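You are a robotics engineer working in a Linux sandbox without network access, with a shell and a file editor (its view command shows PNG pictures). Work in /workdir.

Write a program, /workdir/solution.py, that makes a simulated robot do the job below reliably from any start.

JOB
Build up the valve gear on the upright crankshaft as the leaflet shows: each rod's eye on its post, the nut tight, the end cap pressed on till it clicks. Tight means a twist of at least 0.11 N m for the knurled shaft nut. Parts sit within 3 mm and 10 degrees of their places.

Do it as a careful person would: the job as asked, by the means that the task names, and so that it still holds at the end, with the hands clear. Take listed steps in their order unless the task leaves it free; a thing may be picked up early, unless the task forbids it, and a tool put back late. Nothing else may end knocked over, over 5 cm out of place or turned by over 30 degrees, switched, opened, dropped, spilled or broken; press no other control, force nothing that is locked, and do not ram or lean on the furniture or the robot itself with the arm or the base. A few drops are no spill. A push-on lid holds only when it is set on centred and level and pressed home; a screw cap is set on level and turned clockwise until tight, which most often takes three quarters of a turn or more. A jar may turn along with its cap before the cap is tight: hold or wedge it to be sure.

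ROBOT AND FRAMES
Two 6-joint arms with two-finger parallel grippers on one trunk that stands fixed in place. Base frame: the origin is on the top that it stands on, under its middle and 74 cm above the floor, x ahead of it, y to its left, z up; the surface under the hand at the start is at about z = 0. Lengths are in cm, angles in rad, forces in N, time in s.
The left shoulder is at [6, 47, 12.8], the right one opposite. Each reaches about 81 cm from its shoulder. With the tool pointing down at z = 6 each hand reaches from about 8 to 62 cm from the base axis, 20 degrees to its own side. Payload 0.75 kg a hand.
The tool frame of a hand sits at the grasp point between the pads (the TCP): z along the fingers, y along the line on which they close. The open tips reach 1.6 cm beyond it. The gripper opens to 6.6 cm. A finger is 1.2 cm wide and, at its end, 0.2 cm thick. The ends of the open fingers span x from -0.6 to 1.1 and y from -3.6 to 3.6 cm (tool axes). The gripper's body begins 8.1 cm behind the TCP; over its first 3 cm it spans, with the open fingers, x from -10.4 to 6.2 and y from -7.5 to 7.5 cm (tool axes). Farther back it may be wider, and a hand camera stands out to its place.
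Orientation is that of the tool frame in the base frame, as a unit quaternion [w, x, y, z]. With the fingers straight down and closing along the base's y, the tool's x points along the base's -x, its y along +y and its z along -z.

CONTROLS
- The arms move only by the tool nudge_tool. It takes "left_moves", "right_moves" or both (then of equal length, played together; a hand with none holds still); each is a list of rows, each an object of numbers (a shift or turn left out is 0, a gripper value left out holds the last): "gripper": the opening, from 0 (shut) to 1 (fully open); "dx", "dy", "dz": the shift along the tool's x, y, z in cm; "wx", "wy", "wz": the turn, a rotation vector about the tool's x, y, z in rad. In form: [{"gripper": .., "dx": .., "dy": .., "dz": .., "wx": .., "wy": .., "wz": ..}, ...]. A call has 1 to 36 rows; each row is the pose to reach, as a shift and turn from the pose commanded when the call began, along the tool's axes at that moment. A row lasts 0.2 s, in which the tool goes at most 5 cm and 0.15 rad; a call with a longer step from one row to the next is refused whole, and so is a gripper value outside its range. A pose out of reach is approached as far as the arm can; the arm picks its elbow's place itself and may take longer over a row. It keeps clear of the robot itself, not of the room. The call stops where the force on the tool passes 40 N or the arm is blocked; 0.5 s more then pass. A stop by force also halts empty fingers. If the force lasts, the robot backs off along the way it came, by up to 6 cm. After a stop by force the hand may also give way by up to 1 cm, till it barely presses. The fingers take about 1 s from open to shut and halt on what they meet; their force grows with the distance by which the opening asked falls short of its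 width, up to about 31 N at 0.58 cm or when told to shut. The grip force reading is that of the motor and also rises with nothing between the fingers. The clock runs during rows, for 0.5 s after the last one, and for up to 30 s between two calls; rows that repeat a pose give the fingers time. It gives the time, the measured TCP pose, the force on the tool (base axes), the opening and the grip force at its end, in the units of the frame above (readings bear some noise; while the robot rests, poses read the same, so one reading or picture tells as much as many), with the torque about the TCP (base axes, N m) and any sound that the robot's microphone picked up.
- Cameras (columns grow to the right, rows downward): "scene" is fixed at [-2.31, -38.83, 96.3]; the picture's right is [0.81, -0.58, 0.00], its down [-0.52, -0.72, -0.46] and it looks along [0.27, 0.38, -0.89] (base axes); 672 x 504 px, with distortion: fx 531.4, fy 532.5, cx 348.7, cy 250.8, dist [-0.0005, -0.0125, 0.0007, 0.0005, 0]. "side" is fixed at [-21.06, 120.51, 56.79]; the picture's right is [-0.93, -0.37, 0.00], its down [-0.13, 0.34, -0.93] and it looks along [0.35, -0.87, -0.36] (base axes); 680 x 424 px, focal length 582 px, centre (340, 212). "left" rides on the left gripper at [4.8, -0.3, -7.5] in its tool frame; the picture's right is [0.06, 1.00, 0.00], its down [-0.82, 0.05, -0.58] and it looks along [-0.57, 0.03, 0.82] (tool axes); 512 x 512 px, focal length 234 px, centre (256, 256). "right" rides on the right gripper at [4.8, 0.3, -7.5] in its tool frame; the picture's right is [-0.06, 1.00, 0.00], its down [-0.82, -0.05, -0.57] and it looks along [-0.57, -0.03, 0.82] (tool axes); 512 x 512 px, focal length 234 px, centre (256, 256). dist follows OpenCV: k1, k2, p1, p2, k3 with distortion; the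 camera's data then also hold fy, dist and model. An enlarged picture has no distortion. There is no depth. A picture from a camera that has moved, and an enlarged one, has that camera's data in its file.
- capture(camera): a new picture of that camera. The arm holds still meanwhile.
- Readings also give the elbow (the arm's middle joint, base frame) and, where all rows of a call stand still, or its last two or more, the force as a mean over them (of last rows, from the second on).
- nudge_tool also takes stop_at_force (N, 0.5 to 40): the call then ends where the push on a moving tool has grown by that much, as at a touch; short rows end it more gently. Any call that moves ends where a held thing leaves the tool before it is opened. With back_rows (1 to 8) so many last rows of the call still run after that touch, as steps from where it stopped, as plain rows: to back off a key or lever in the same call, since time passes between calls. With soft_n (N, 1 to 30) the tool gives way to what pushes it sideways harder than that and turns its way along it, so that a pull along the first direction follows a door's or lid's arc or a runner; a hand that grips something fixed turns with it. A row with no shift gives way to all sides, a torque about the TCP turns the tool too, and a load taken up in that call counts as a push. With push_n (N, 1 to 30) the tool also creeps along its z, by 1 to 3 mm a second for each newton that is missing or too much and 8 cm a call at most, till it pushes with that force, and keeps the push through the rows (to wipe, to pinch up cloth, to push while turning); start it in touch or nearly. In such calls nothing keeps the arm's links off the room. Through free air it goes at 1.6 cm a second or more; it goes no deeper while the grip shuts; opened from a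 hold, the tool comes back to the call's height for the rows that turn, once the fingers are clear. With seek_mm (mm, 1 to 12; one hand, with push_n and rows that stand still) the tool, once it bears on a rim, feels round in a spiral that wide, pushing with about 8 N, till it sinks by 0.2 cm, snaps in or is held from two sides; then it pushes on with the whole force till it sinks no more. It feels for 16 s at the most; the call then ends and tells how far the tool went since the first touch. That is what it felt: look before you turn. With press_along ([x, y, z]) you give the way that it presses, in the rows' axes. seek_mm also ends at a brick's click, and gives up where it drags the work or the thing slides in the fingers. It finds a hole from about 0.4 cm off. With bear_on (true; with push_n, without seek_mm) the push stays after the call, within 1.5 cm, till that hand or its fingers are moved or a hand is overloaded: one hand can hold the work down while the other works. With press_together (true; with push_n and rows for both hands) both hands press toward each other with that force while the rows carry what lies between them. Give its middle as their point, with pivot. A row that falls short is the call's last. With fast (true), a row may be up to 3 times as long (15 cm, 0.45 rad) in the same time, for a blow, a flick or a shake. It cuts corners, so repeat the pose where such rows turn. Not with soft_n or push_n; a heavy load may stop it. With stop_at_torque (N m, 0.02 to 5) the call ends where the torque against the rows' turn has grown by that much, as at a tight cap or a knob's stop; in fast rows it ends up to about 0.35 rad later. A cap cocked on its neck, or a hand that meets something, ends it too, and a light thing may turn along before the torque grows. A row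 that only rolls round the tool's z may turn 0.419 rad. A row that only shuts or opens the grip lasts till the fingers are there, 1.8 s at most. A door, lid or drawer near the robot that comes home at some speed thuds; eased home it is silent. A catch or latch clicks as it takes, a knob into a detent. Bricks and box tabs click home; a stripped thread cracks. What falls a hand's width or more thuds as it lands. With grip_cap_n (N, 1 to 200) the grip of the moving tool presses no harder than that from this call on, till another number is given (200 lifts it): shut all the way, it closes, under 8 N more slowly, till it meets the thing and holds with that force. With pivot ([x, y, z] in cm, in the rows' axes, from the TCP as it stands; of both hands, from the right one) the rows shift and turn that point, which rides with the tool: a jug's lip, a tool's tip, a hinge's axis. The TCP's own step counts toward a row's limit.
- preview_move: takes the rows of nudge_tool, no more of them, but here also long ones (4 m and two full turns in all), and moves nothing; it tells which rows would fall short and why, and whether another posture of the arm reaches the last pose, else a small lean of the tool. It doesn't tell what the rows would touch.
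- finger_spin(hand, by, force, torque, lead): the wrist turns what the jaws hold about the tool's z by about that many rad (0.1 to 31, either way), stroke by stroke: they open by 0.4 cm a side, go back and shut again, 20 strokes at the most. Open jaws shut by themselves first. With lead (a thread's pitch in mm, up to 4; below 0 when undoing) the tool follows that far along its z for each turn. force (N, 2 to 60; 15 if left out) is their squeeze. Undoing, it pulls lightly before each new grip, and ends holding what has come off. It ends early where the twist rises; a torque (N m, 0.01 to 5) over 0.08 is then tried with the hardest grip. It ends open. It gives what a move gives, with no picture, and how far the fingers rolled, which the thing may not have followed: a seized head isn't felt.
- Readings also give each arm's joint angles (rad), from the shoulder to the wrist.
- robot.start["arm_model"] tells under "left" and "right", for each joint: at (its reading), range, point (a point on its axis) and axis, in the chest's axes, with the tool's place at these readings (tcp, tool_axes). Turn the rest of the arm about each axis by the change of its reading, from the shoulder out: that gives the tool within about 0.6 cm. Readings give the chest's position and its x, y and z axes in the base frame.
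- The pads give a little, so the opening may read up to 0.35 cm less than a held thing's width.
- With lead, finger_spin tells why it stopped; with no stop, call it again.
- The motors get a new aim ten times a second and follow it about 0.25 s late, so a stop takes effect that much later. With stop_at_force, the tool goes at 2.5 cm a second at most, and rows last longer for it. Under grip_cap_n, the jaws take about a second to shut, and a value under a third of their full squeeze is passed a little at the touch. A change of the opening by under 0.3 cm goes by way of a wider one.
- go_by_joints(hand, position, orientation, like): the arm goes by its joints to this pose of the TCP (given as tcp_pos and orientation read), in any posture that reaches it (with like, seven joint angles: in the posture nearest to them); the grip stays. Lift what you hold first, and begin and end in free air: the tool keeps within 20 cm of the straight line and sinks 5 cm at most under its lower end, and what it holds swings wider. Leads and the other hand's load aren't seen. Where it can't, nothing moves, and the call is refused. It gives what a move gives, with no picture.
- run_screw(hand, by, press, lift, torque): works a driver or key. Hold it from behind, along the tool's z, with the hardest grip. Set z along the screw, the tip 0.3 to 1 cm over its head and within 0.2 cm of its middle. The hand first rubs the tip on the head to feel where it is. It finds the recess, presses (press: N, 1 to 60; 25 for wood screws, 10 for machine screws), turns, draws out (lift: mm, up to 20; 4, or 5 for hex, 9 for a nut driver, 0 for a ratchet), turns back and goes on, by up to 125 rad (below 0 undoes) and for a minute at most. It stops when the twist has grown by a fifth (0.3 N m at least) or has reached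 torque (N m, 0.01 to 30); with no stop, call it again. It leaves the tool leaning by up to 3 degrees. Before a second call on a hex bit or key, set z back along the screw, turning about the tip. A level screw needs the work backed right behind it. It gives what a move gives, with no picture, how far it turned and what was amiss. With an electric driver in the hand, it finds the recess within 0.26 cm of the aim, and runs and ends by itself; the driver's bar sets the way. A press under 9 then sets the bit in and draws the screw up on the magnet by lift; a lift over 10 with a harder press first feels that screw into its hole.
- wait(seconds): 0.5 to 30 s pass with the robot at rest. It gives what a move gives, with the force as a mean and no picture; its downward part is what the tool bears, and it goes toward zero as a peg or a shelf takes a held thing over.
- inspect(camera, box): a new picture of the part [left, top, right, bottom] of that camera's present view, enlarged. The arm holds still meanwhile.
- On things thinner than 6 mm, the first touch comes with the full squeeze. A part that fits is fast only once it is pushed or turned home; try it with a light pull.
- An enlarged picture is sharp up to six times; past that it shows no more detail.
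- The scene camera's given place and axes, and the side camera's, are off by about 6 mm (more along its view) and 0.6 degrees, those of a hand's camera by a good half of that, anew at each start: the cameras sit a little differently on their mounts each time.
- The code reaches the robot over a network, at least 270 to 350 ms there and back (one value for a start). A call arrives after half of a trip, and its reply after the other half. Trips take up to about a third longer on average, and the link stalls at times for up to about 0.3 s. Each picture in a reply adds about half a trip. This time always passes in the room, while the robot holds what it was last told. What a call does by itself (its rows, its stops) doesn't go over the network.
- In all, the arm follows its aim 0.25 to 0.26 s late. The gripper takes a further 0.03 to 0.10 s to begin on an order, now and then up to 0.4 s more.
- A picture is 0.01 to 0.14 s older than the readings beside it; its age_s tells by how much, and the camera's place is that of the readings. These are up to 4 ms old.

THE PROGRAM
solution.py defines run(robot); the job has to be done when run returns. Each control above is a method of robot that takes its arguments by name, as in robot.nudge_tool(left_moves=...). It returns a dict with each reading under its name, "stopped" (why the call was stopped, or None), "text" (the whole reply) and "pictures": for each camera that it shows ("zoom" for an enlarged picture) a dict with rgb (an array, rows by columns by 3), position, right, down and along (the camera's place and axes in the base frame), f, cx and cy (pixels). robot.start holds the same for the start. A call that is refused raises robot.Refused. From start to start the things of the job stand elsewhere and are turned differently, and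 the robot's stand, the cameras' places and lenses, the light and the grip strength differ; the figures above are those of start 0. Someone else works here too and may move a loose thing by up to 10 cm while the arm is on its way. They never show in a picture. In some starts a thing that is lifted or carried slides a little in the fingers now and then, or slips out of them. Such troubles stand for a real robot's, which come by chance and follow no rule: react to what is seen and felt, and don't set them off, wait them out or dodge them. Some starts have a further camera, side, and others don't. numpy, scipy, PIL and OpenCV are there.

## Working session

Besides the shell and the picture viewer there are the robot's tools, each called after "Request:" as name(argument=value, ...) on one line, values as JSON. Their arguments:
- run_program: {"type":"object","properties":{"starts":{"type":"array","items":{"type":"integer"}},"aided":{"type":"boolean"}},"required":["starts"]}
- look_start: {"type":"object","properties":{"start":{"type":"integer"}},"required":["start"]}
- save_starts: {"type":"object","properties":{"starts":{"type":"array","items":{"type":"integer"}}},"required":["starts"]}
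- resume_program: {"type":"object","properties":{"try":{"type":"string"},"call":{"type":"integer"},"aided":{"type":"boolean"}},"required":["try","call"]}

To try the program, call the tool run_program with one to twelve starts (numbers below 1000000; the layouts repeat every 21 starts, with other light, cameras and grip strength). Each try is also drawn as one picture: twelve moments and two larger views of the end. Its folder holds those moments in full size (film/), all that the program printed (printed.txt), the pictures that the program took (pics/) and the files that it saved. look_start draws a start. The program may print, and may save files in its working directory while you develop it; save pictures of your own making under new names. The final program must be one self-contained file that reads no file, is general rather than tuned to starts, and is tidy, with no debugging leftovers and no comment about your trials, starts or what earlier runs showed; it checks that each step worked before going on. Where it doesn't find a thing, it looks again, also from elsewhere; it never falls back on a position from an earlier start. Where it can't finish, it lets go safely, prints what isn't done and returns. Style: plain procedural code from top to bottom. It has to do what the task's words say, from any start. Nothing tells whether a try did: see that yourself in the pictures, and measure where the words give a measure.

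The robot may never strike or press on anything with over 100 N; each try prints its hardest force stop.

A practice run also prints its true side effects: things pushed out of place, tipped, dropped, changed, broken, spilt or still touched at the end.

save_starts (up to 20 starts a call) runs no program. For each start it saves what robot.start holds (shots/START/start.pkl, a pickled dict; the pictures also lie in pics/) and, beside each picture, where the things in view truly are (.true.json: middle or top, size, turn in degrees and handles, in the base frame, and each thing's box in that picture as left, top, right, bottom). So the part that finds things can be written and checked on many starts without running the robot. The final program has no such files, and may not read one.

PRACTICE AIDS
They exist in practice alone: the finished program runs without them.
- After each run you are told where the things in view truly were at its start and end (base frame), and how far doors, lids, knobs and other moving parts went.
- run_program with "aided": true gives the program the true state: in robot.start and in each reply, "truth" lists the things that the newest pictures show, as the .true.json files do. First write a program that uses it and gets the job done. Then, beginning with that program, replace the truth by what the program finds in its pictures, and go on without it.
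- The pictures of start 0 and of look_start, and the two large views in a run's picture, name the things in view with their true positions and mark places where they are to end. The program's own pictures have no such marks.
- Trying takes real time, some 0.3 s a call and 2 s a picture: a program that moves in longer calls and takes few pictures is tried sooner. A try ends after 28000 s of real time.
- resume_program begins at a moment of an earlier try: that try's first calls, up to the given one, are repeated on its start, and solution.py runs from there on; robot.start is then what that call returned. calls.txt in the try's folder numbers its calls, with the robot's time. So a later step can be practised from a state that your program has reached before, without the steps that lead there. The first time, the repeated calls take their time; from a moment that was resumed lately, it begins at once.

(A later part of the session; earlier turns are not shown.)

View /tmp/a.png

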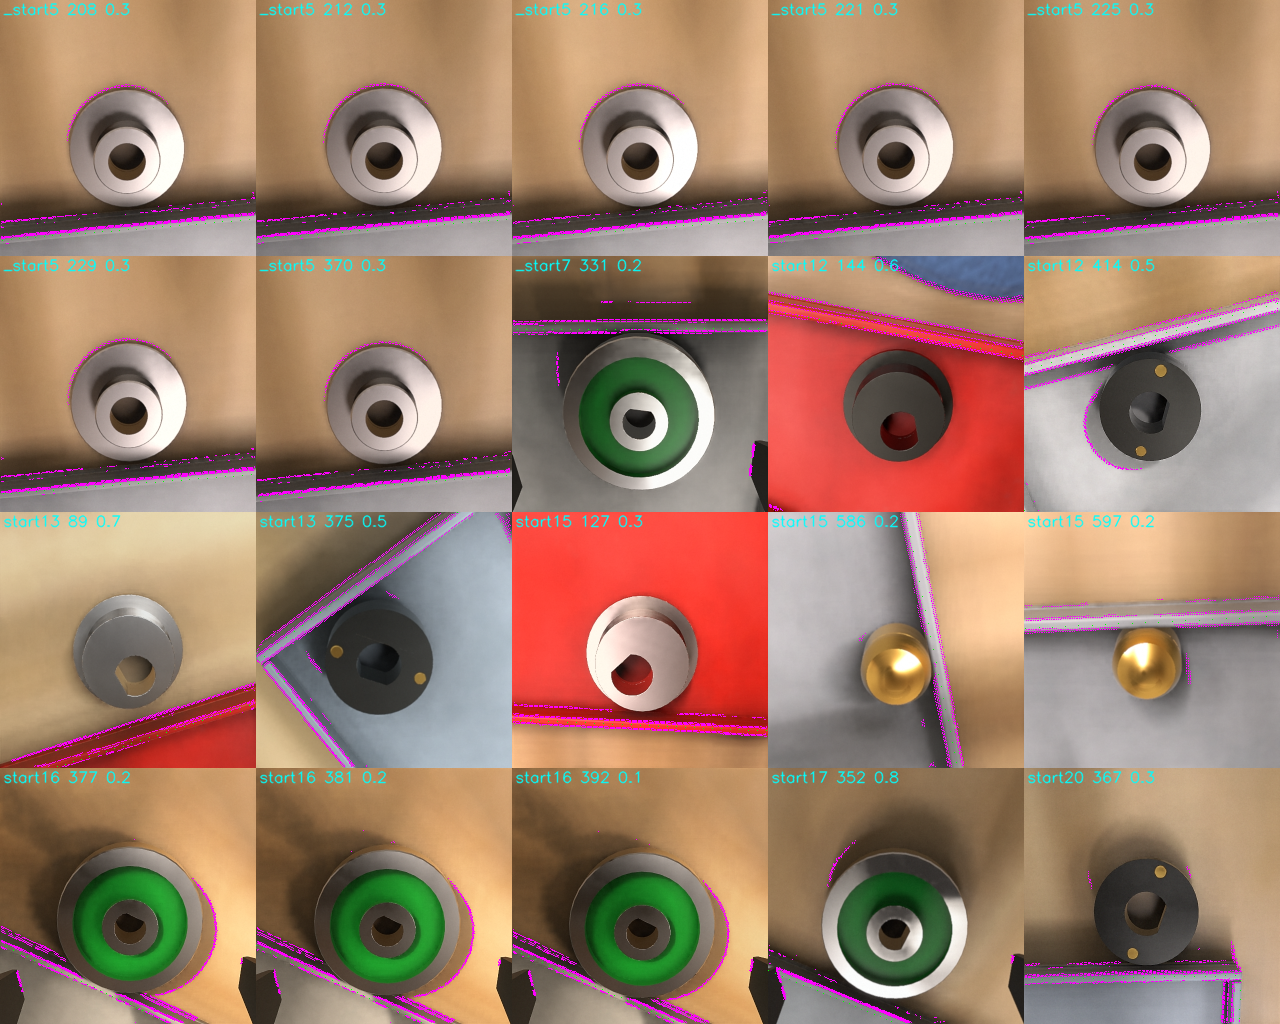

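```bash
cd /workdir; wc -l dev/src/*.py; cat dev/src/a_geometry.py dev/src/b_arm.py
```

```text
   83 dev/src/a_geometry.py
  225 dev/src/b_arm.py
  218 dev/src/c_edges.py
  178 dev/src/d_models.py
  127 dev/src/e_travel.py
  201 dev/src/f_calibrate.py
  194 dev/src/g_survey.py
  289 dev/src/h_handle.py
  208 dev/src/j_assemble.py
  143 dev/src/k_main.py
 1866 total
from itertools import islice

import numpy as np
import cv2
from numpy.linalg import inv, norm
from scipy import fft, ndimage
from scipy.spatial import cKDTree
from scipy.spatial.transform import Rotation

HANDS = ("left", "right")
UP, HEAD_DOWN = np.array([0.0, 0.0, 1.0]), np.diag([1.0, -1, -1])
state = {}


class Trouble(Exception):
    """A step that could not be done."""


class Missing(Trouble):
    """A part that a search of the whole table did not turn up."""


# ---------------------------------------------------------------- geometry

def turn(vector):
    return cv2.Rodrigues(np.array(vector, float))[0]


def angles(R):
    return Rotation.from_matrix(R).as_rotvec()


def pose(place=(0, 0, 0), R=np.eye(3)):
    T = np.eye(4)
    T[:3, :3], T[:3, 3] = R, place
    return T


def about_z(a):
    c, s = np.cos(a), np.sin(a)
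    return np.array([[c, -s, 0], [s, c, 0], [0, 0, 1]])


def about_y(a):
    c, s = np.cos(a), np.sin(a)
    return np.array([[c, 0, s], [0, 1, 0], [-s, 0, c]])


def upright(x, y, z, yaw=0.0):
    return pose((x, y, z), about_z(yaw))


def to_vector(T):
    return np.r_[T[:3, 3], angles(T[:3, :3])]


def to_pose(vector):
    return pose(vector[:3], turn(vector[3:]))


def apply(T, points):
    return np.asarray(points, float) @ T[:3, :3].T + T[:3, 3]


def shifted(T, shift):
    return pose(shift) @ T


def heading(T):
    return np.arctan2(T[1, 0], T[0, 0])


def tilt(T):
    return np.arccos(np.clip(T[2, 2], -1, 1))


def wrap(a):
    return (a + np.pi) % (2 * np.pi) - np.pi


def between(A, B, t):
    return pose(A[:3, 3] + t * (B[:3, 3] - A[:3, 3]), A[:3, :3] @ turn(t * angles(A[:3, :3].T @ B[:3, :3])))


# ---------------------------------------------------------------- the arms

SIDE = {"left": 1, "right": -1}
SHOULDER = {hand: np.array([6.0, 47.0 * SIDE[hand], 12.8]) for hand in HANDS}
UPPER_ARM, ELBOW_SET, FOREARM, WRIST_TO_TCP = np.hypot(30, 6), np.arctan2(6, 30), 30.0, 19.97
JOINT_LOW = np.array([-2.9, -1.7, 0.45, -1.5, 0.2, -2.93])
JOINT_HIGH = np.array([2.9, 1.1, 2.98, 1.5, 2.08, 2.93])
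FRICTION = np.array([1.7, 11, 7.7, 4, 4.7, 4]) / 1000
SAG = np.array([0, 14.4, 7.9, 0, 0, 0]) / 1000
MOUNT = {"left": to_pose([4.78, -0.294, -7.37, -0.4899, -0.4606, 1.4596]),
         "right": to_pose([4.80, 0.297, -7.37, -0.4682, -0.4977, 1.5748])}
TIP = 1.6
PINCH = np.array([0.3, 0, 1.55])
FULL_OPENING = 6.6


def links(hand, q):
    """Tool pose, elbow and wrist at the joint angles q."""
    s = SIDE[hand]
    R = about_z(-s * q[0]) @ about_y(q[1])
    elbow = SHOULDER[hand] + R @ [6, 0, 30]
    R = R @ about_y(q[2])
    wrist = elbow + R[:, 2] * FOREARM
    R = R @ about_z(-s * q[3]) @ about_y(q[4]) @ about_z(-s * q[5])
    return pose(wrist + R[:, 2] * WRIST_TO_TCP, R), elbow, wrist


def joints(hand, T):
    """Joint angles for a tool pose, with the elbow up; the arm is straight where it falls short."""
    s = SIDE[hand]
    w = T[:3, 3] - T[:3, 2] * WRIST_TO_TCP - SHOULDER[hand]
    waist = np.arctan2(w[1], w[0])
    bend = np.arccos(np.clip((w @ w - UPPER_ARM ** 2 - FOREARM ** 2) / (2 * UPPER_ARM * FOREARM), -1, 1))
    lift = np.arctan2(norm(w[:2]), w[2]) - np.arctan2(FOREARM * np.sin(bend), UPPER_ARM + FOREARM * np.cos(bend))
    M = (about_z(waist) @ about_y(lift + bend)).T @ T[:3, :3]
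    return np.array([-s * waist, lift - ELBOW_SET, bend + ELBOW_SET, -s * np.arctan2(M[1, 2], M[0, 2]),
                     np.arccos(np.clip(M[2, 2], -1, 1)), -s * np.arctan2(M[2, 1], -M[2, 0])])


def solve(hand, T):
    """The joint readings at which the tool truly has the pose T, or None if it is out of reach."""
    true = joints(hand, T)
    q = true - state[hand]["errors"][:6]
    if true[2] < ELBOW_SET + 0.1 or (q < JOINT_LOW).any() or (q > JOINT_HIGH).any():
        return None
    return q


def tool_pose(hand, q=None):
    return links(hand, (state[hand]["q"] if q is None else q) + state[hand]["errors"][:6])[0]


def camera_mount(hand):
    return to_pose(state[hand]["errors"][6:]) @ MOUNT[hand]


def camera_pose(hand, q=None):
    return tool_pose(hand, q) @ camera_mount(hand)


def outward(hand, point):
    way = np.r_[np.asarray(point, float)[:2] - SHOULDER[hand][:2], 0]
    return way / norm(way)


def hand_down(hand, place, yaw, lean=0.0):
    """Fingers down, the camera's side toward yaw, the tips swung away from the shoulder by lean."""
    swing = turn(lean * np.cross(outward(hand, place), UP))
    return pose(place, swing @ about_z(yaw) @ HEAD_DOWN)


def take_readings(reply):
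    state["reply"] = reply
    state["clicked"] |= any(sound in str(reply.get("heard")) for sound in ("snap", "click"))
    for hand in HANDS:
        w, x, y, z = reply[hand + "_orientation"]
        T = pose(reply[hand + "_tcp_pos"], Rotation.from_quat([x, y, z, w]).as_matrix())
        state[hand].update(read=T, q=joints(hand, T), width=reply[hand + "_grip_width"])


def begin(robot):
    state.clear()
    state.update(robot=robot, built=0, sightings=[], clutter=np.zeros((0, 2)), loose=[], doubted=[], shunned=[], lost=None,
                 carrier=None, turned=0.0, clicked=False, dice=np.random.default_rng(1))
    for hand in HANDS:
        state[hand] = {"errors": np.zeros(12), "sag": SAG.copy(), "holds": None, "held": np.eye(4), "adrift": False,
                       "bias": np.zeros(3), "lens": {key: robot.start["pictures"][hand][key] for key in ("f", "cx", "cy")}}
    take_readings(robot.start)
    for hand in HANDS:
        state[hand].update(aim=state[hand]["q"], first=state[hand]["q"])


def relaxed(hand):
    """The aim at which no joint leans against its friction."""
    return state[hand]["q"] - state[hand]["sag"]


def check_stop(hand):
    state[hand]["adrift"] = bool(state["reply"]["stopped"])
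    if state[hand]["adrift"]:
        state[hand]["aim"] = relaxed(hand)
        raise Trouble("the %s arm was stopped: %s" % (hand, state["reply"]["stopped"]))


def command(hand, aims, opening=None, **options):
    """Plays joint aims as rows."""
    arm = state[hand]
    while aims:
        batch, aims = aims[:36], aims[36:]
        origin = inv(links(hand, arm["aim"])[0])
        rows = [dict(zip(("dx", "dy", "dz", "wx", "wy", "wz"), to_vector(origin @ links(hand, q)[0]).tolist()))
                for q in batch]
        if opening is not None:
            rows[0]["gripper"] = float(np.clip(opening / FULL_OPENING, 0, 1))
        reply = state["robot"].nudge_tool(**{hand + "_moves": rows}, **options)
        take_readings(reply)
        arm["aim"] = batch[-1]
        check_stop(hand)


def subdivide(hand, path, speed):
    """Cuts a joint path into steps that one row each can make."""
    out = []
    for a, b in zip(path, path[1:]):
        marks = [links(hand, a + (b - a) * t)[0] for t in np.linspace(0, 1, 9)]
        steps = np.array([to_vector(inv(A) @ B) for A, B in zip(marks, marks[1:])])
        count = int(np.ceil(8 * max(norm(steps[:, :3], axis=1).max() / speed, norm(steps[:, 3:], axis=1).max() / 0.14)))
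        out += [a + (b - a) * (i + 1) / max(count, 1) for i in range(max(count, 1))]
    return out


def follow(hand, path, speed=4.5, opening=None, free=True, rest=1, **options):
    """Moves through joint readings; each joint is aimed past its goal by what friction and sag will hold back."""
    arm = state[hand]
    start, last, way, aims = arm["q"], arm["q"], np.zeros(6), [arm["aim"]]
    for q in path:
        moving = abs(q - last) > 0.001
        way, last = np.where(moving, np.sign(q - last), way), np.where(moving, q, last)
        if len(aims) == 1:
            aims.append(relaxed(hand) + way * FRICTION)
        aims.append(last - arm["sag"] + way * FRICTION)
    command(hand, subdivide(hand, aims, speed) + aims[-1:] * rest, opening, **options)
    if free:
        arm["sag"] = np.clip(arm["sag"] + 0.3 * (abs(last - start) > 0.012) * (arm["q"] - last), SAG - 0.02, SAG + 0.02)


def swing(hand, q):
    """Goes joint by joint to the readings q."""
    arm = state[hand]
    aim = np.clip(q - arm["sag"] + np.sign(q - arm["q"]) * FRICTION, JOINT_LOW - 0.03, JOINT_HIGH + 0.03)
    T = links(hand, aim)[0]
    try:
        take_readings(state["robot"].go_by_joints(hand=hand, position=T[:3, 3].tolist(), like=np.insert(aim, 2, 0).tolist(),
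                                                  orientation=np.roll(Rotation.from_matrix(T[:3, :3]).as_quat(), 1).tolist()))
    except state["robot"].Refused as refusal:
        print('REFUSED',refusal)
        follow(hand, [q])
    else:
        arm["aim"] = aim
        check_stop(hand)


def straight(hand, start, goal, step=2.0):
    """Joint readings along the straight way between two tool poses, or None if a part of it is out of reach."""
    change = to_vector(inv(start) @ goal)
    count = int(np.ceil(max(norm(change[:3]) / step, norm(change[3:]) / 0.13, 1)))
    path = [solve(hand, between(start, goal, (i + 1) / count)) for i in range(count)]
    if any(q is None for q in path) or any(abs(a[5] - b[5]) > 1 for a, b in zip(path, path[1:])):
        return None
    return path


def slide(hand, goal, speed=2.0, **options):
    path = straight(hand, tool_pose(hand), goal, speed * 0.7)
    if path is None:
        raise Trouble("a place is out of reach")
    follow(hand, path, speed, **options)


def trimmed(hand, goal, held):
    """Joint readings that bring what rides on the tool to the place and heading of goal, by shoulder and wrist alone."""
    def miss(q):
        T = tool_pose(hand, q) @ held
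        return np.r_[(T - goal)[:3, 3], wrap(heading(T) - heading(goal))]

    q, free = state[hand]["q"].copy(), [1, 3, 4, 5]
    for _ in range(3):
        J = np.array([(miss(q + 1e-5 * np.eye(6)[i]) - miss(q)) / 1e-5 for i in free]).T
        q[free] -= np.linalg.solve(J, miss(q))
    return q


def home_in(hand, goal, held, across, height, yaw, tries=6):
    """Corrects, joint by joint, what is off by more than these tolerances; a joint that sticks is aimed farther."""
    more, tolerance = np.zeros(6), np.array([1, height / 42, 1, across / 21, across / 21, yaw])
    for _ in range(tries):
        now = state[hand]["q"]
        miss = trimmed(hand, goal, held) - now
        miss[abs(miss) < tolerance] = 0
        if not miss.any():
            break
        more = np.where(more * miss > 0, more, 0)
        follow(hand, [now + miss + more], 1.0, free=False)
        more += 0.004 * np.sign(miss) * (abs(state[hand]["q"] - now) < 0.5 * abs(miss))


def roll(hand, by, step=0.4, **options):
    """Turns the tool about its z, clockwise from above, as far as the wrist allows; returns how far."""
    arm, sign = state[hand], -SIDE[hand]
    before = arm["q"][5]
    by = sign * (np.clip(arm["aim"][5] + sign * by, JOINT_LOW[5] + 0.05, JOINT_HIGH[5] - 0.05) - arm["aim"][5])
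    rows = [{"wz": float(a)} for a in np.linspace(0, by, int(abs(by) / step) + 2)[1:]]
    take_readings(state["robot"].nudge_tool(**{hand + "_moves": rows}, **options))
    arm["aim"] = arm["aim"] + sign * by * np.eye(6)[5]
    check_stop(hand)
    return sign * (arm["q"][5] - before)


def twist(hand):
    return -state[hand]["read"][:3, 2] @ state["reply"][hand + "_torque"]


def grip(hand, opening, rows=2, **options):
    command(hand, [relaxed(hand)] * rows, opening, **options)
```

```bash
cd /workdir; cat dev/src/c_edges.py dev/src/d_models.py
```

```text
# ---------------------------------------------------------------- fitting shapes to pictures
# A model is a dict. Its "solids" are upright prisms (outline, bottom, top, which edges show),
# the outline a disc or a convex polygon. Its "marks" are further rings and lines.
# If it has a "tipped" pose, all of these are given in that frame.

def disc(x, y, r):
    return np.array([x, y, r], float)


def box(x0, x1, y0, y1):
    return np.array([[x0, y0], [x1, y0], [x1, y1], [x0, y1]], float)


def ring(x, y, r, z, step, start=0.0, end=2 * np.pi):
    n = max(10, int(r * (end - start) / step))
    a = start + (np.arange(n) + 0.5) / n * (end - start)
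    c, s = np.cos(a), np.sin(a)
    return np.stack([x + r * c, y + r * s, np.full(n, z)], 1), np.stack([-s, c, np.zeros(n)], 1)


def line(a, b, step):
    a, b = np.array(a, float), np.array(b, float)
    n = max(2, int(norm(b - a) / step))
    return a + np.outer((np.arange(n) + 0.5) / n, b - a), np.tile((b - a) / norm(b - a), (n, 1))


def outline(shape, low, high, which, eye, step):
    """Points and directions on the top, bottom and side edges of a prism, seen from eye."""
    out = []
    if shape.ndim == 1:
        x, y, r = shape
        a = np.arctan2(eye[1] - y, eye[0] - x)
        half = np.arccos(min(r / max(np.hypot(eye[0] - x, eye[1] - y), 1e-6), 1))
        if "t" in which:
            out.append(ring(x, y, r, high, step))
        if half > 0.1 and "b" in which:
            out.append(ring(x, y, r, low, step, *((a - half, a + half) if eye[2] > low else ())))
        if half > 0.1 and "s" in which:
            for b in (a - half, a + half):
                out.append(line([x + r * np.cos(b), y + r * np.sin(b), low],
                                [x + r * np.cos(b), y + r * np.sin(b), high], 2 * step))
        return out
    ends = np.roll(shape, -1, 0)
    front = (ends - shape)[:, 1] * (eye[0] - shape[:, 0]) > (ends - shape)[:, 0] * (eye[1] - shape[:, 1])
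    for a, b, near, turning in zip(shape, ends, front, front != np.roll(front, 1)):
        if "t" in which:
            out.append(line([*a, high], [*b, high], 1.5 * step))
        if "b" in which and near:
            out.append(line([*a, low], [*b, low], 1.5 * step))
        if "s" in which and turning:
            out.append(line([*a, low], [*a, high], 2 * step))
    return out


def hidden(points, eye, solids):
    out = np.zeros(len(points), bool)
    ray = eye - points
    rise = np.where(abs(ray[:, 2]) < 1e-6, 1e-6, ray[:, 2])
    for shape, low, high, _ in solids:
        a, b = (low + 0.01 - points[:, 2]) / rise, (high - 0.01 - points[:, 2]) / rise
        enter, leave = np.maximum(np.minimum(a, b), 0), np.minimum(np.maximum(a, b), 1)
        if shape.ndim == 1:
            e = points[:, :2] - shape[:2]
            t = np.clip(-(e * ray[:, :2]).sum(1) / ((ray[:, :2] ** 2).sum(1) + 1e-9), enter, leave)
            out |= (enter < leave) & (norm(e + t[:, None] * ray[:, :2], axis=1) < shape[2] - 0.012)
        else:
            side = np.roll(shape, -1, 0) - shape
            normal = side[:, ::-1] * [1, -1] / norm(side, axis=1)[:, None]
            speed = ray[:, :2] @ normal.T
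            t = -(points[:, :2] @ normal.T - (shape * normal).sum(1) + 0.012) / np.where(abs(speed) < 1e-9, 1e-9, speed)
            out |= (np.maximum(enter, np.where(speed < 0, t, 0).max(1))
                    < np.minimum(leave, np.where(speed >= 0, t, 1).min(1)))
    return out


def edges(model, eye, step):
    """Points and directions on the edges of a model that can be seen from eye."""
    own = model.get("tipped", np.eye(4))
    eye = apply(inv(own), eye)
    pieces = [piece for solid in model["solids"] for piece in outline(*solid, eye, step)]
    for mark in model["marks"]:
        pieces.append(ring(*mark[:4], step, *mark[4:]) if np.ndim(mark[0]) == 0 else line(*mark, step))
    points, ways = np.vstack([p for p, _ in pieces]), np.vstack([w for _, w in pieces])
    seen = ~hidden(points, eye, model["solids"])
    return apply(own, points[seen]), ways[seen] @ own[:3, :3].T


def given_pose(picture):
    u, _, v = np.linalg.svd(np.array([picture["right"], picture["down"], picture["along"]], float).T)
    return pose(picture["position"], u @ v)


def pixels(picture, points):
    """Column and row of points given in the camera's frame."""
    flat = points[..., :2] / np.maximum(points[..., 2:], 0.1)
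    return flat * [picture["f"], picture.get("fy", picture["f"])] + [picture["cx"] - 0.5, picture["cy"] - 0.5]


def inside(picture, at, margin=3):
    rows, columns = picture["rgb"].shape[:2]
    return (at > margin).all(-1) & (at[..., 0] < columns - 1 - margin) & (at[..., 1] < rows - 1 - margin)


def tones(picture, blur):
    if ("tones", blur) not in picture:
        picture["tones", blur] = cv2.GaussianBlur(picture["rgb"].astype(np.float32) + 25, (0, 0), blur)
    return picture["tones", blur]


def tones_at(picture, points, blur):
    at = pixels(picture, points).astype(np.float32)
    return cv2.remap(tones(picture, blur), at, None, cv2.INTER_LINEAR, borderMode=cv2.BORDER_REPLICATE)


def crossings(picture, model, T, reach, step, blur, covered):
    """Where, and how strongly, the picture has edges across each edge point of the model at pose T."""
    points, ways = edges(model, inv(T)[:3, 3], step)
    seen = apply(T, points)
    at = pixels(picture, seen)
    along = pixels(picture, apply(T, points + 0.01 * ways)) - at
    length = norm(along, axis=1)
    use = inside(picture, at) & (length * seen[:, 2] / picture["f"] > 0.002) & (seen[:, 2] > 1)
    if covered is not None:
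        use &= ~covered(seen)
    if not use.any():
        return None
    points, at, along = points[use], at[use], along[use] / length[use, None]
    across = along[:, ::-1] * [-1, 1]
    s = np.arange(-reach - 1, reach + 1.01, 0.5 if reach <= 5 else 1.0)
    profile = 0
    for k in (-2 * blur, 0, 2 * blur):
        grid = ((at + k * along)[:, None] + s[:, None] * across[:, None]).astype(np.float32)
        profile = profile + cv2.remap(tones(picture, blur), grid, None, cv2.INTER_CUBIC, borderMode=cv2.BORDER_REPLICATE)
    profile = profile / profile.mean(1, keepdims=True)
    slope = norm(profile[:, 2:] - profile[:, :-2], axis=2) / (s[2] - s[0]) * blur / 1.21
    a, b, c = slope[:, :-2], slope[:, 1:-1], slope[:, 2:]
    peak = (b > a) & (b >= c)
    where = s[2:-2] + (s[1] - s[0]) * 0.5 * (a - c) / np.minimum(a - 2 * b + c, -1e-9) * peak
    b = b * peak
    strength = b * b / (b * b + 0.03 ** 2) * (0.3 + b / (b.max(1, keepdims=True) + 1e-9)) / 1.3
    return points, at, across, where, strength


def nearest_edge(where, strength, now, spread):
    weight = strength * np.exp(-0.5 * ((where - now[:, None]) / spread) ** 2)
    total = weight.sum(1)
    return (weight * where).sum(1) / (total + 1e-12), total / (total + 0.15)


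def fit(pictures, model, T, reach=8, step=0.1, prior=(3, 3, 3, 0.3, 0.3, 0.3), covered=None, finest=0.8):
    """Refines the pose T of a model in a camera's frame; prior is how far it may be off, in its own axes.
    Returns the pose, the share of edges that were found and the pose's covariance."""
    back, stiffness, spread = inv(T), 1 / np.square(prior), reach / 1.5
    while True:
        coarse = 2 if spread >= 3 else 1
        found = [(p, crossings(p, model, T, int(np.ceil(max(3, 2.5 * spread))), step * coarse, 0.7 * coarse, covered))
                 for p in pictures]
        found = [(p, *c) for p, c in found if c is not None]
        if not found:
            return T, 0.0, np.diag(1 / stiffness)
        for _ in range(4):
            H, pull, weights = np.diag(stiffness), -stiffness * to_vector(back @ T), []
            for picture, points, at, across, where, strength in found:
                seen = apply(T, points)
                now = ((pixels(picture, seen) - at) * across).sum(1)
                edge, weight = nearest_edge(where, strength, now, spread)
                a = np.c_[across, -(across * seen[:, :2]).sum(1) / seen[:, 2]] * (picture["f"] / seen[:, 2:]) @ T[:3, :3]
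                J = np.c_[a, np.cross(points, a)]
                H = H + J.T @ (J * weight[:, None]) / (2 * spread) ** 2
                pull = pull + J.T @ (weight * (edge - now)) / (2 * spread) ** 2
                weights.append(weight)
            T = T @ to_pose(np.linalg.solve(H, pull))
        if spread <= finest:
            return T, np.concatenate(weights).mean(), inv(H)
        spread = max(finest, spread / 1.6)


def edge_field(view):
    """A field whose size tells how clear an edge is and whose phase is twice the direction across it."""
    view = np.log(view)
    slope = (cv2.Sobel(view, -1, 1, 0) + 1j * cv2.Sobel(view, -1, 0, 1)) / 8
    field = (slope * slope).mean(2)
    return (field / (abs(field) + 0.025 ** 2)).astype(np.complex64)


def plan_view(picture, camera, centre, size, cell, covered=None):
    """The picture's edge field as seen from above, laid on the level plane through centre."""
    ticks = (np.arange(size) - size // 2) * cell
    seen = apply(inv(camera), np.stack([*np.meshgrid(ticks, ticks), np.zeros((size, size))], -1) + centre)
    shrink = picture["f"] * cell / norm(camera[:3, 3] - centre)
    field = edge_field(tones_at(picture, seen, round(max(0.7, 0.4 * shrink), 1))) * inside(picture, pixels(picture, seen), 2)
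    if covered is not None:
        marked = abs(field) > 0.12
        field[marked] *= ~covered(seen[marked])
    return field


def smooth_spectrum(field, cells):
    rows, columns = (fft.fftfreq(n).astype(np.float32) ** 2 for n in field.shape)
    return fft.fft2(field) * np.exp(-20 * cells ** 2 * (rows[:, None] + columns))


def match_map(spectrum, model, camera, centre, place, cell):
    """For each shift of the model from place, the share of its edges that the plan view has."""
    size, eye = len(spectrum), camera[:3, 3]
    points, ways = edges(model, apply(inv(place), eye), 1.5 * cell)
    flat = []
    for p in (apply(place, points), apply(place, points + 0.01 * ways)):
        p = eye + (p - eye) * (centre[2] - eye[2]) / (p[:, 2:] - eye[2]) - centre
        flat.append((p[:, 0] + 1j * p[:, 1]) / cell)
    along = flat[1] - flat[0]
    use = abs(along) > 0.003 / cell
    stamp = np.zeros((size, size), np.complex64)
    np.add.at(stamp, (np.rint(flat[0].imag[use]).astype(int) % size, np.rint(flat[0].real[use]).astype(int) % size),
              -(along[use] / abs(along[use])) ** 2)
    return fft.ifft2(spectrum * np.conj(fft.fft2(stamp))).real / max(use.sum(), 1)


# ---------------------------------------------------------------- the stand and the parts
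# The stand's frame lies on the table under the shaft, x toward the back post, y toward the left post.
# A part's frame lies under its bore, with the bore's flat toward -x, like the shaft's; a rod's eye is at +x.

SHAFT_RADIUS, SHAFT_FLAT, SHAFT_FOOT, SHOULDER_TOP, STUD_RADIUS, STUD_TOP = 0.595, 0.457, 8.0, 17.1, 0.388, 19.65
POSTS = {"left": (0, 7.6, 9.4), "right": (0, -7.6, 10.6), "back": (6.2, 0, 12.9)}
PLATE_TOP, PIN_LENGTH = 1.3, 1.2
LEAFLET_LEAN = 0.49
BORE, BORE_FLAT, THROW = 0.624, 0.486, 0.4
PLATE = {"solids": [(box(-4.78, 7.75, -9.46, 9.46), 0, PLATE_TOP, "t"), (disc(0, 0, 1.95), PLATE_TOP, 2.1, "b")], "marks": []}


def flat_ring(radius, flat, z):
    half = np.arccos(flat / radius)
    width = radius * np.sin(half)
    return [(0, 0, radius, z, np.pi + half, 3 * np.pi - half), ((-flat, -width, z), (-flat, width, z))]


def bare_stand():
    half = np.arccos(SHAFT_FLAT / SHAFT_RADIUS)
    a = np.pi + np.linspace(half, 2 * np.pi - half, 30)
    solids = [PLATE["solids"][0], (disc(0, 0, 2.3), PLATE_TOP, 7.7, ""),
              (SHAFT_RADIUS * np.c_[np.cos(a), np.sin(a)], SHAFT_FOOT, SHOULDER_TOP, "s"),
              (disc(0, 0, STUD_RADIUS), SHOULDER_TOP, STUD_TOP - 0.1, "s")]
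    marks = flat_ring(SHAFT_RADIUS, SHAFT_FLAT, SHOULDER_TOP) + [(0, 0, 0.3, STUD_TOP)]
    for x, y, top in POSTS.values():
        solids += [(disc(x, y, 0.54), PLATE_TOP, top, "ts"), (disc(x, y, 0.242), top, top + PIN_LENGTH - 0.11, "s")]
        marks.append((x, y, 0.123, top + PIN_LENGTH))
    return {"solids": solids, "marks": marks}


def part(solids, marks, *, height, width, tips, radius, rings, colours, face=0.87, centre=(0, 0), keyed=False, length=0,
         even=True, lead=0.0, least=0.55):
    """width: between the fingers; tips: the fingertips' height; centre: where they grip; radius: the outline round it;
    rings: a height and the circles there by which it is spotted; face: the radius at which its colour shows;
    even: whether its outline is the same at any turn;
    lead: its head start over parts that look like a piece of it; least: the share of its edges that a fit must find."""
    return {"solids": solids, "marks": marks, "height": height, "width": width, "tips": tips, "radius": radius,
            "rings": rings, "colours": colours.split(), "face": face, "centre": np.array(centre, float), "keyed": keyed,
            "length": length, "even": even, "lead": lead, "least": least, "over": 0}


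def sheave(x, y, colours):
    return part([(disc(x, y, 1.75), 0, 0.2, "t"), (disc(x, y, 1.4), 0.2, 1.2, "tbs")], flat_ring(BORE, BORE_FLAT, 1.2),
                height=1.2, width=2.8, tips=0.45, radius=1.75, rings=(1.2, 1.4), colours=colours, centre=(x, y), keyed=True,
                even=False)


def rod(length, colours):
    shank = np.array([[1.7, -0.575], [length - 0.5, -0.343], [length - 0.5, 0.343], [1.7, 0.575]])
    solids = [(disc(0, 0, 1.8), 0, 0.9, "t"), (disc(length, 0, 0.64), 0, 0.9, "t"), (shank, 0.1, 0.8, "t"),
              (box(-0.77, 0.77, 1.5, 2.37), 0.1, 0.86, "t"), (box(-0.77, 0.77, -2.37, -1.5), 0.1, 0.86, "t")]
    return part(solids, [(0, 0, 1.42, 0.9), (length, 0, 0.288, 0.9)], height=0.9, width=1.05, tips=0.2, radius=length - 2.2,
                rings=(0.9, 1.8, 1.42), colours=colours, centre=(3.0, 0), keyed=True, length=length, even=False)


PARTS = {
    "bush": part([(disc(0, 0, 0.95), 0, 0.95, ""), (disc(0, 0, 1.3), 0.95, 1.16, "t"), (disc(0, 0, 1.26), 1.16, 1.2, "t")],
                 [(0, 0, 0.62, 1.2)], height=1.2, width=2.6, tips=0.5, radius=1.3, rings=(1.2, 1.28, 0.62), colours="gold glare"),
    "bright sheave": sheave(0, THROW, "grey glare"),
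    "black sheave": sheave(0, -THROW, "dark grey"),
    "brass sheave": sheave(THROW, 0, "gold glare"),
    "bronze rod": rod(7.2, "gold glare"),
    "green rod": rod(5.8, "green"),
    "collar": part([(disc(0, 0, 1.975), 0, 0.2, "t"), (disc(0, 0, 1.11), 0.2, 1.06, "tbs"), (disc(0, 0, 1.07), 1.06, 1.1, "t")],
                   [(0, 0, BORE, 1.1)], height=1.1, width=2.2, tips=0.42, radius=2.0, rings=(0.2, 1.975),
                   colours="grey dark glare", lead=0.12),
    "flywheel": part([(disc(0, 0, 2.83), 0, 1.4, "t")], flat_ring(BORE, BORE_FLAT, 1.4) + [(0, 0, 2.255, 1.4), (0, 0, 1.107, 1.4)],
                     height=1.4, width=5.7, tips=0.45, radius=2.85, rings=(1.4, 2.83, 2.255), colours="green", face=1.7,
                     keyed=True, lead=0.2),
    "coupling": part([(disc(0, 0, 1.5), 0, 1.0, "ts")],
                     flat_ring(BORE, BORE_FLAT, 1.0) + [(0, 1.225, 0.162, 1.0), (0, -1.225, 0.162, 1.0)],
                     height=1.0, width=3.0, tips=0.3, radius=1.5, rings=(1.0, 1.5, 0.62), colours="dark grey", keyed=True,
                     even=False),
    "nut": part([(disc(0, 0, 1.122), 0, 1.2, "t")], [(0, 0, 0.43, 1.2)], height=1.2, width=2.25, tips=0.4, radius=1.15,
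                rings=(1.2, 1.11, 0.43), colours="gold glare", face=0.75, least=0.4),
    "cap": part([(disc(0, 0, 0.81), 0, 0.7, "ts"), (disc(0, 0, 0.72), 0.7, 1.15, "")], [(0, 0, 0.658, 1.3)], height=1.6,
                width=1.6, tips=0.25, radius=0.8, rings=(0.8, 0.8), colours="gold glare", face=0.45, lead=-0.05),
}
SHEAVES = ("bright sheave", "brass sheave", "black sheave")

# The leaflet's steps: each part and its pose on the stand.
STEPS = [("bush", upright(0, 0, 8.0)),
         ("bright sheave", upright(0, 0, 9.2)),
         ("bronze rod", upright(0, THROW, 9.4, np.pi / 2)),
         ("black sheave", upright(0, 0, 10.4)),
         ("bronze rod", upright(0, -THROW, 10.6, -np.pi / 2)),
         ("collar", upright(0, 0, 11.6)),
         ("brass sheave", upright(0, 0, 12.7)),
         ("green rod", upright(THROW, 0, 12.9)),
         ("collar", upright(0, 0, 13.9)),
         ("flywheel", upright(0, 0, 15.0)),
         ("coupling", upright(0, 0, 16.4)),
         ("nut", upright(0, 0, 17.45)),
         ("cap", upright(0, 0, 18.85))]


def around(centre, radius, low=0.0, high=0.0):
    points = np.c_[np.cos(np.arange(10) * np.pi / 5), np.sin(np.arange(10) * np.pi / 5), np.zeros(10)] * radius + centre
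    return np.vstack([points + UP * low, points + UP * high])


def tipped(name, over):
    """A model of a round part that has fallen over by that angle, its top toward -x."""
    model, R = PARTS[name], about_y(-over)
    (x, y, radius), low, high, _ = max(model["solids"], key=lambda solid: solid[0][2])
    heights = np.vstack([around((*shape[:2], 0), shape[2], *ends) for shape, *ends, _ in model["solids"]]) @ R[2]
    waist = R @ (x, y, (low + high) / 2)
    return {**model, "solids": [(*solid[:3], "tbs") for solid in model["solids"]], "marks": [(0, 0, BORE, 0)] * (over > 3),
            "tipped": pose((-waist[0], -waist[1], -heights.min()), R), "over": over, "height": np.ptp(heights),
            "width": 2 * radius, "tips": max(waist[2] - heights.min() - 0.6, 0.2), "centre": np.zeros(2), "keyed": False,
            "face": model["face"] if over > 3 else 0.2, "even": over > 3 and model["even"], "least": 0.4}


for kind, lying in {"bush": 1.22, **dict.fromkeys(SHEAVES, 1.91), "coupling": 1.57, "nut": 1.57, "cap": 1.57}.items():
    PARTS["lying " + kind] = tipped(kind, lying)
for kind in ("bush", *SHEAVES, "collar"):
    PARTS["upturned " + kind] = tipped(kind, np.pi)


def postures(name):
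    """The names of a part's models: upright, and fallen over."""
    return [other for other in (name, "lying " + name, "upturned " + name) if other in PARTS]


def outline_points(name, T):
    model = PARTS[name]
    if model["length"]:
        return apply(T, np.vstack([around((0, 0, 0), 2.4, 0, 0.9), around((model["length"], 0, 0), 0.7, 0, 0.9)]))
    return apply(T, around((*model["centre"], 0), model["radius"], 0, model["height"]))


def gap_to_part(name, T, points):
    """How far points on the table (x, y) lie outside a part's outline."""
    model = PARTS[name]
    x, y = apply(inv(T), np.c_[points, np.zeros(len(points))]).T[:2]
    if model["length"]:
        return np.minimum(np.hypot(x, y) - 2.5, np.hypot(x - np.clip(x, 0, model["length"]), y) - 0.7)
    return np.hypot(x - model["centre"][0], y - model["centre"][1]) - model["radius"]


def middle(name, T):
    return apply(T, (*PARTS[name]["centre"], 0))


def placed_solids(model, T):
    """A model's solids at an upright pose, with no edges of their own."""
    flat = lambda points: apply(T, np.c_[points, np.zeros(len(points))])[:, :2]
    return [(disc(*flat([shape[:2]])[0], shape[2]) if shape.ndim == 1 else flat(shape), low + T[2, 3], high + T[2, 3], "")
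            for shape, low, high, _ in model["solids"]]


def built_stand():
    """The stand, with the parts that are on it hiding what lies behind them."""
    model = bare_stand()
    for name, seat in STEPS[:state["built"]]:
        model["solids"] += placed_solids(PARTS[name], seat)
    return model


def leaflet_edges():
    """The outline of the leaflet's face and of its dark panel; its frame lies under the middle of its foot."""
    marks = []
    for frame in (box(-21, 21, 0, 29.7), box(-19.5, -8.9, 0.9, 8.0)):
        corners = [(0.3 + s * np.sin(LEAFLET_LEAN), y, 0.3 + s * np.cos(LEAFLET_LEAN)) for y, s in frame]
        marks += list(zip(corners, corners[1:] + corners[:1]))
    return {"solids": [], "marks": marks}


def finger_edges(opening):
    marks = []
    for s in (1, -1):
        front, back = np.array([0.77, s * opening / 2, 1.55]), np.array([-0.155, s * opening / 2, 1.55])
        outer = front + (0, s * 0.395, 0)
        marks += [(front, back), (back, back + (-1.476, s * 0.416, -4)), (outer, outer + (0.6, s * 1.32, -3))]
    return {"solids": [], "marks": marks}
```

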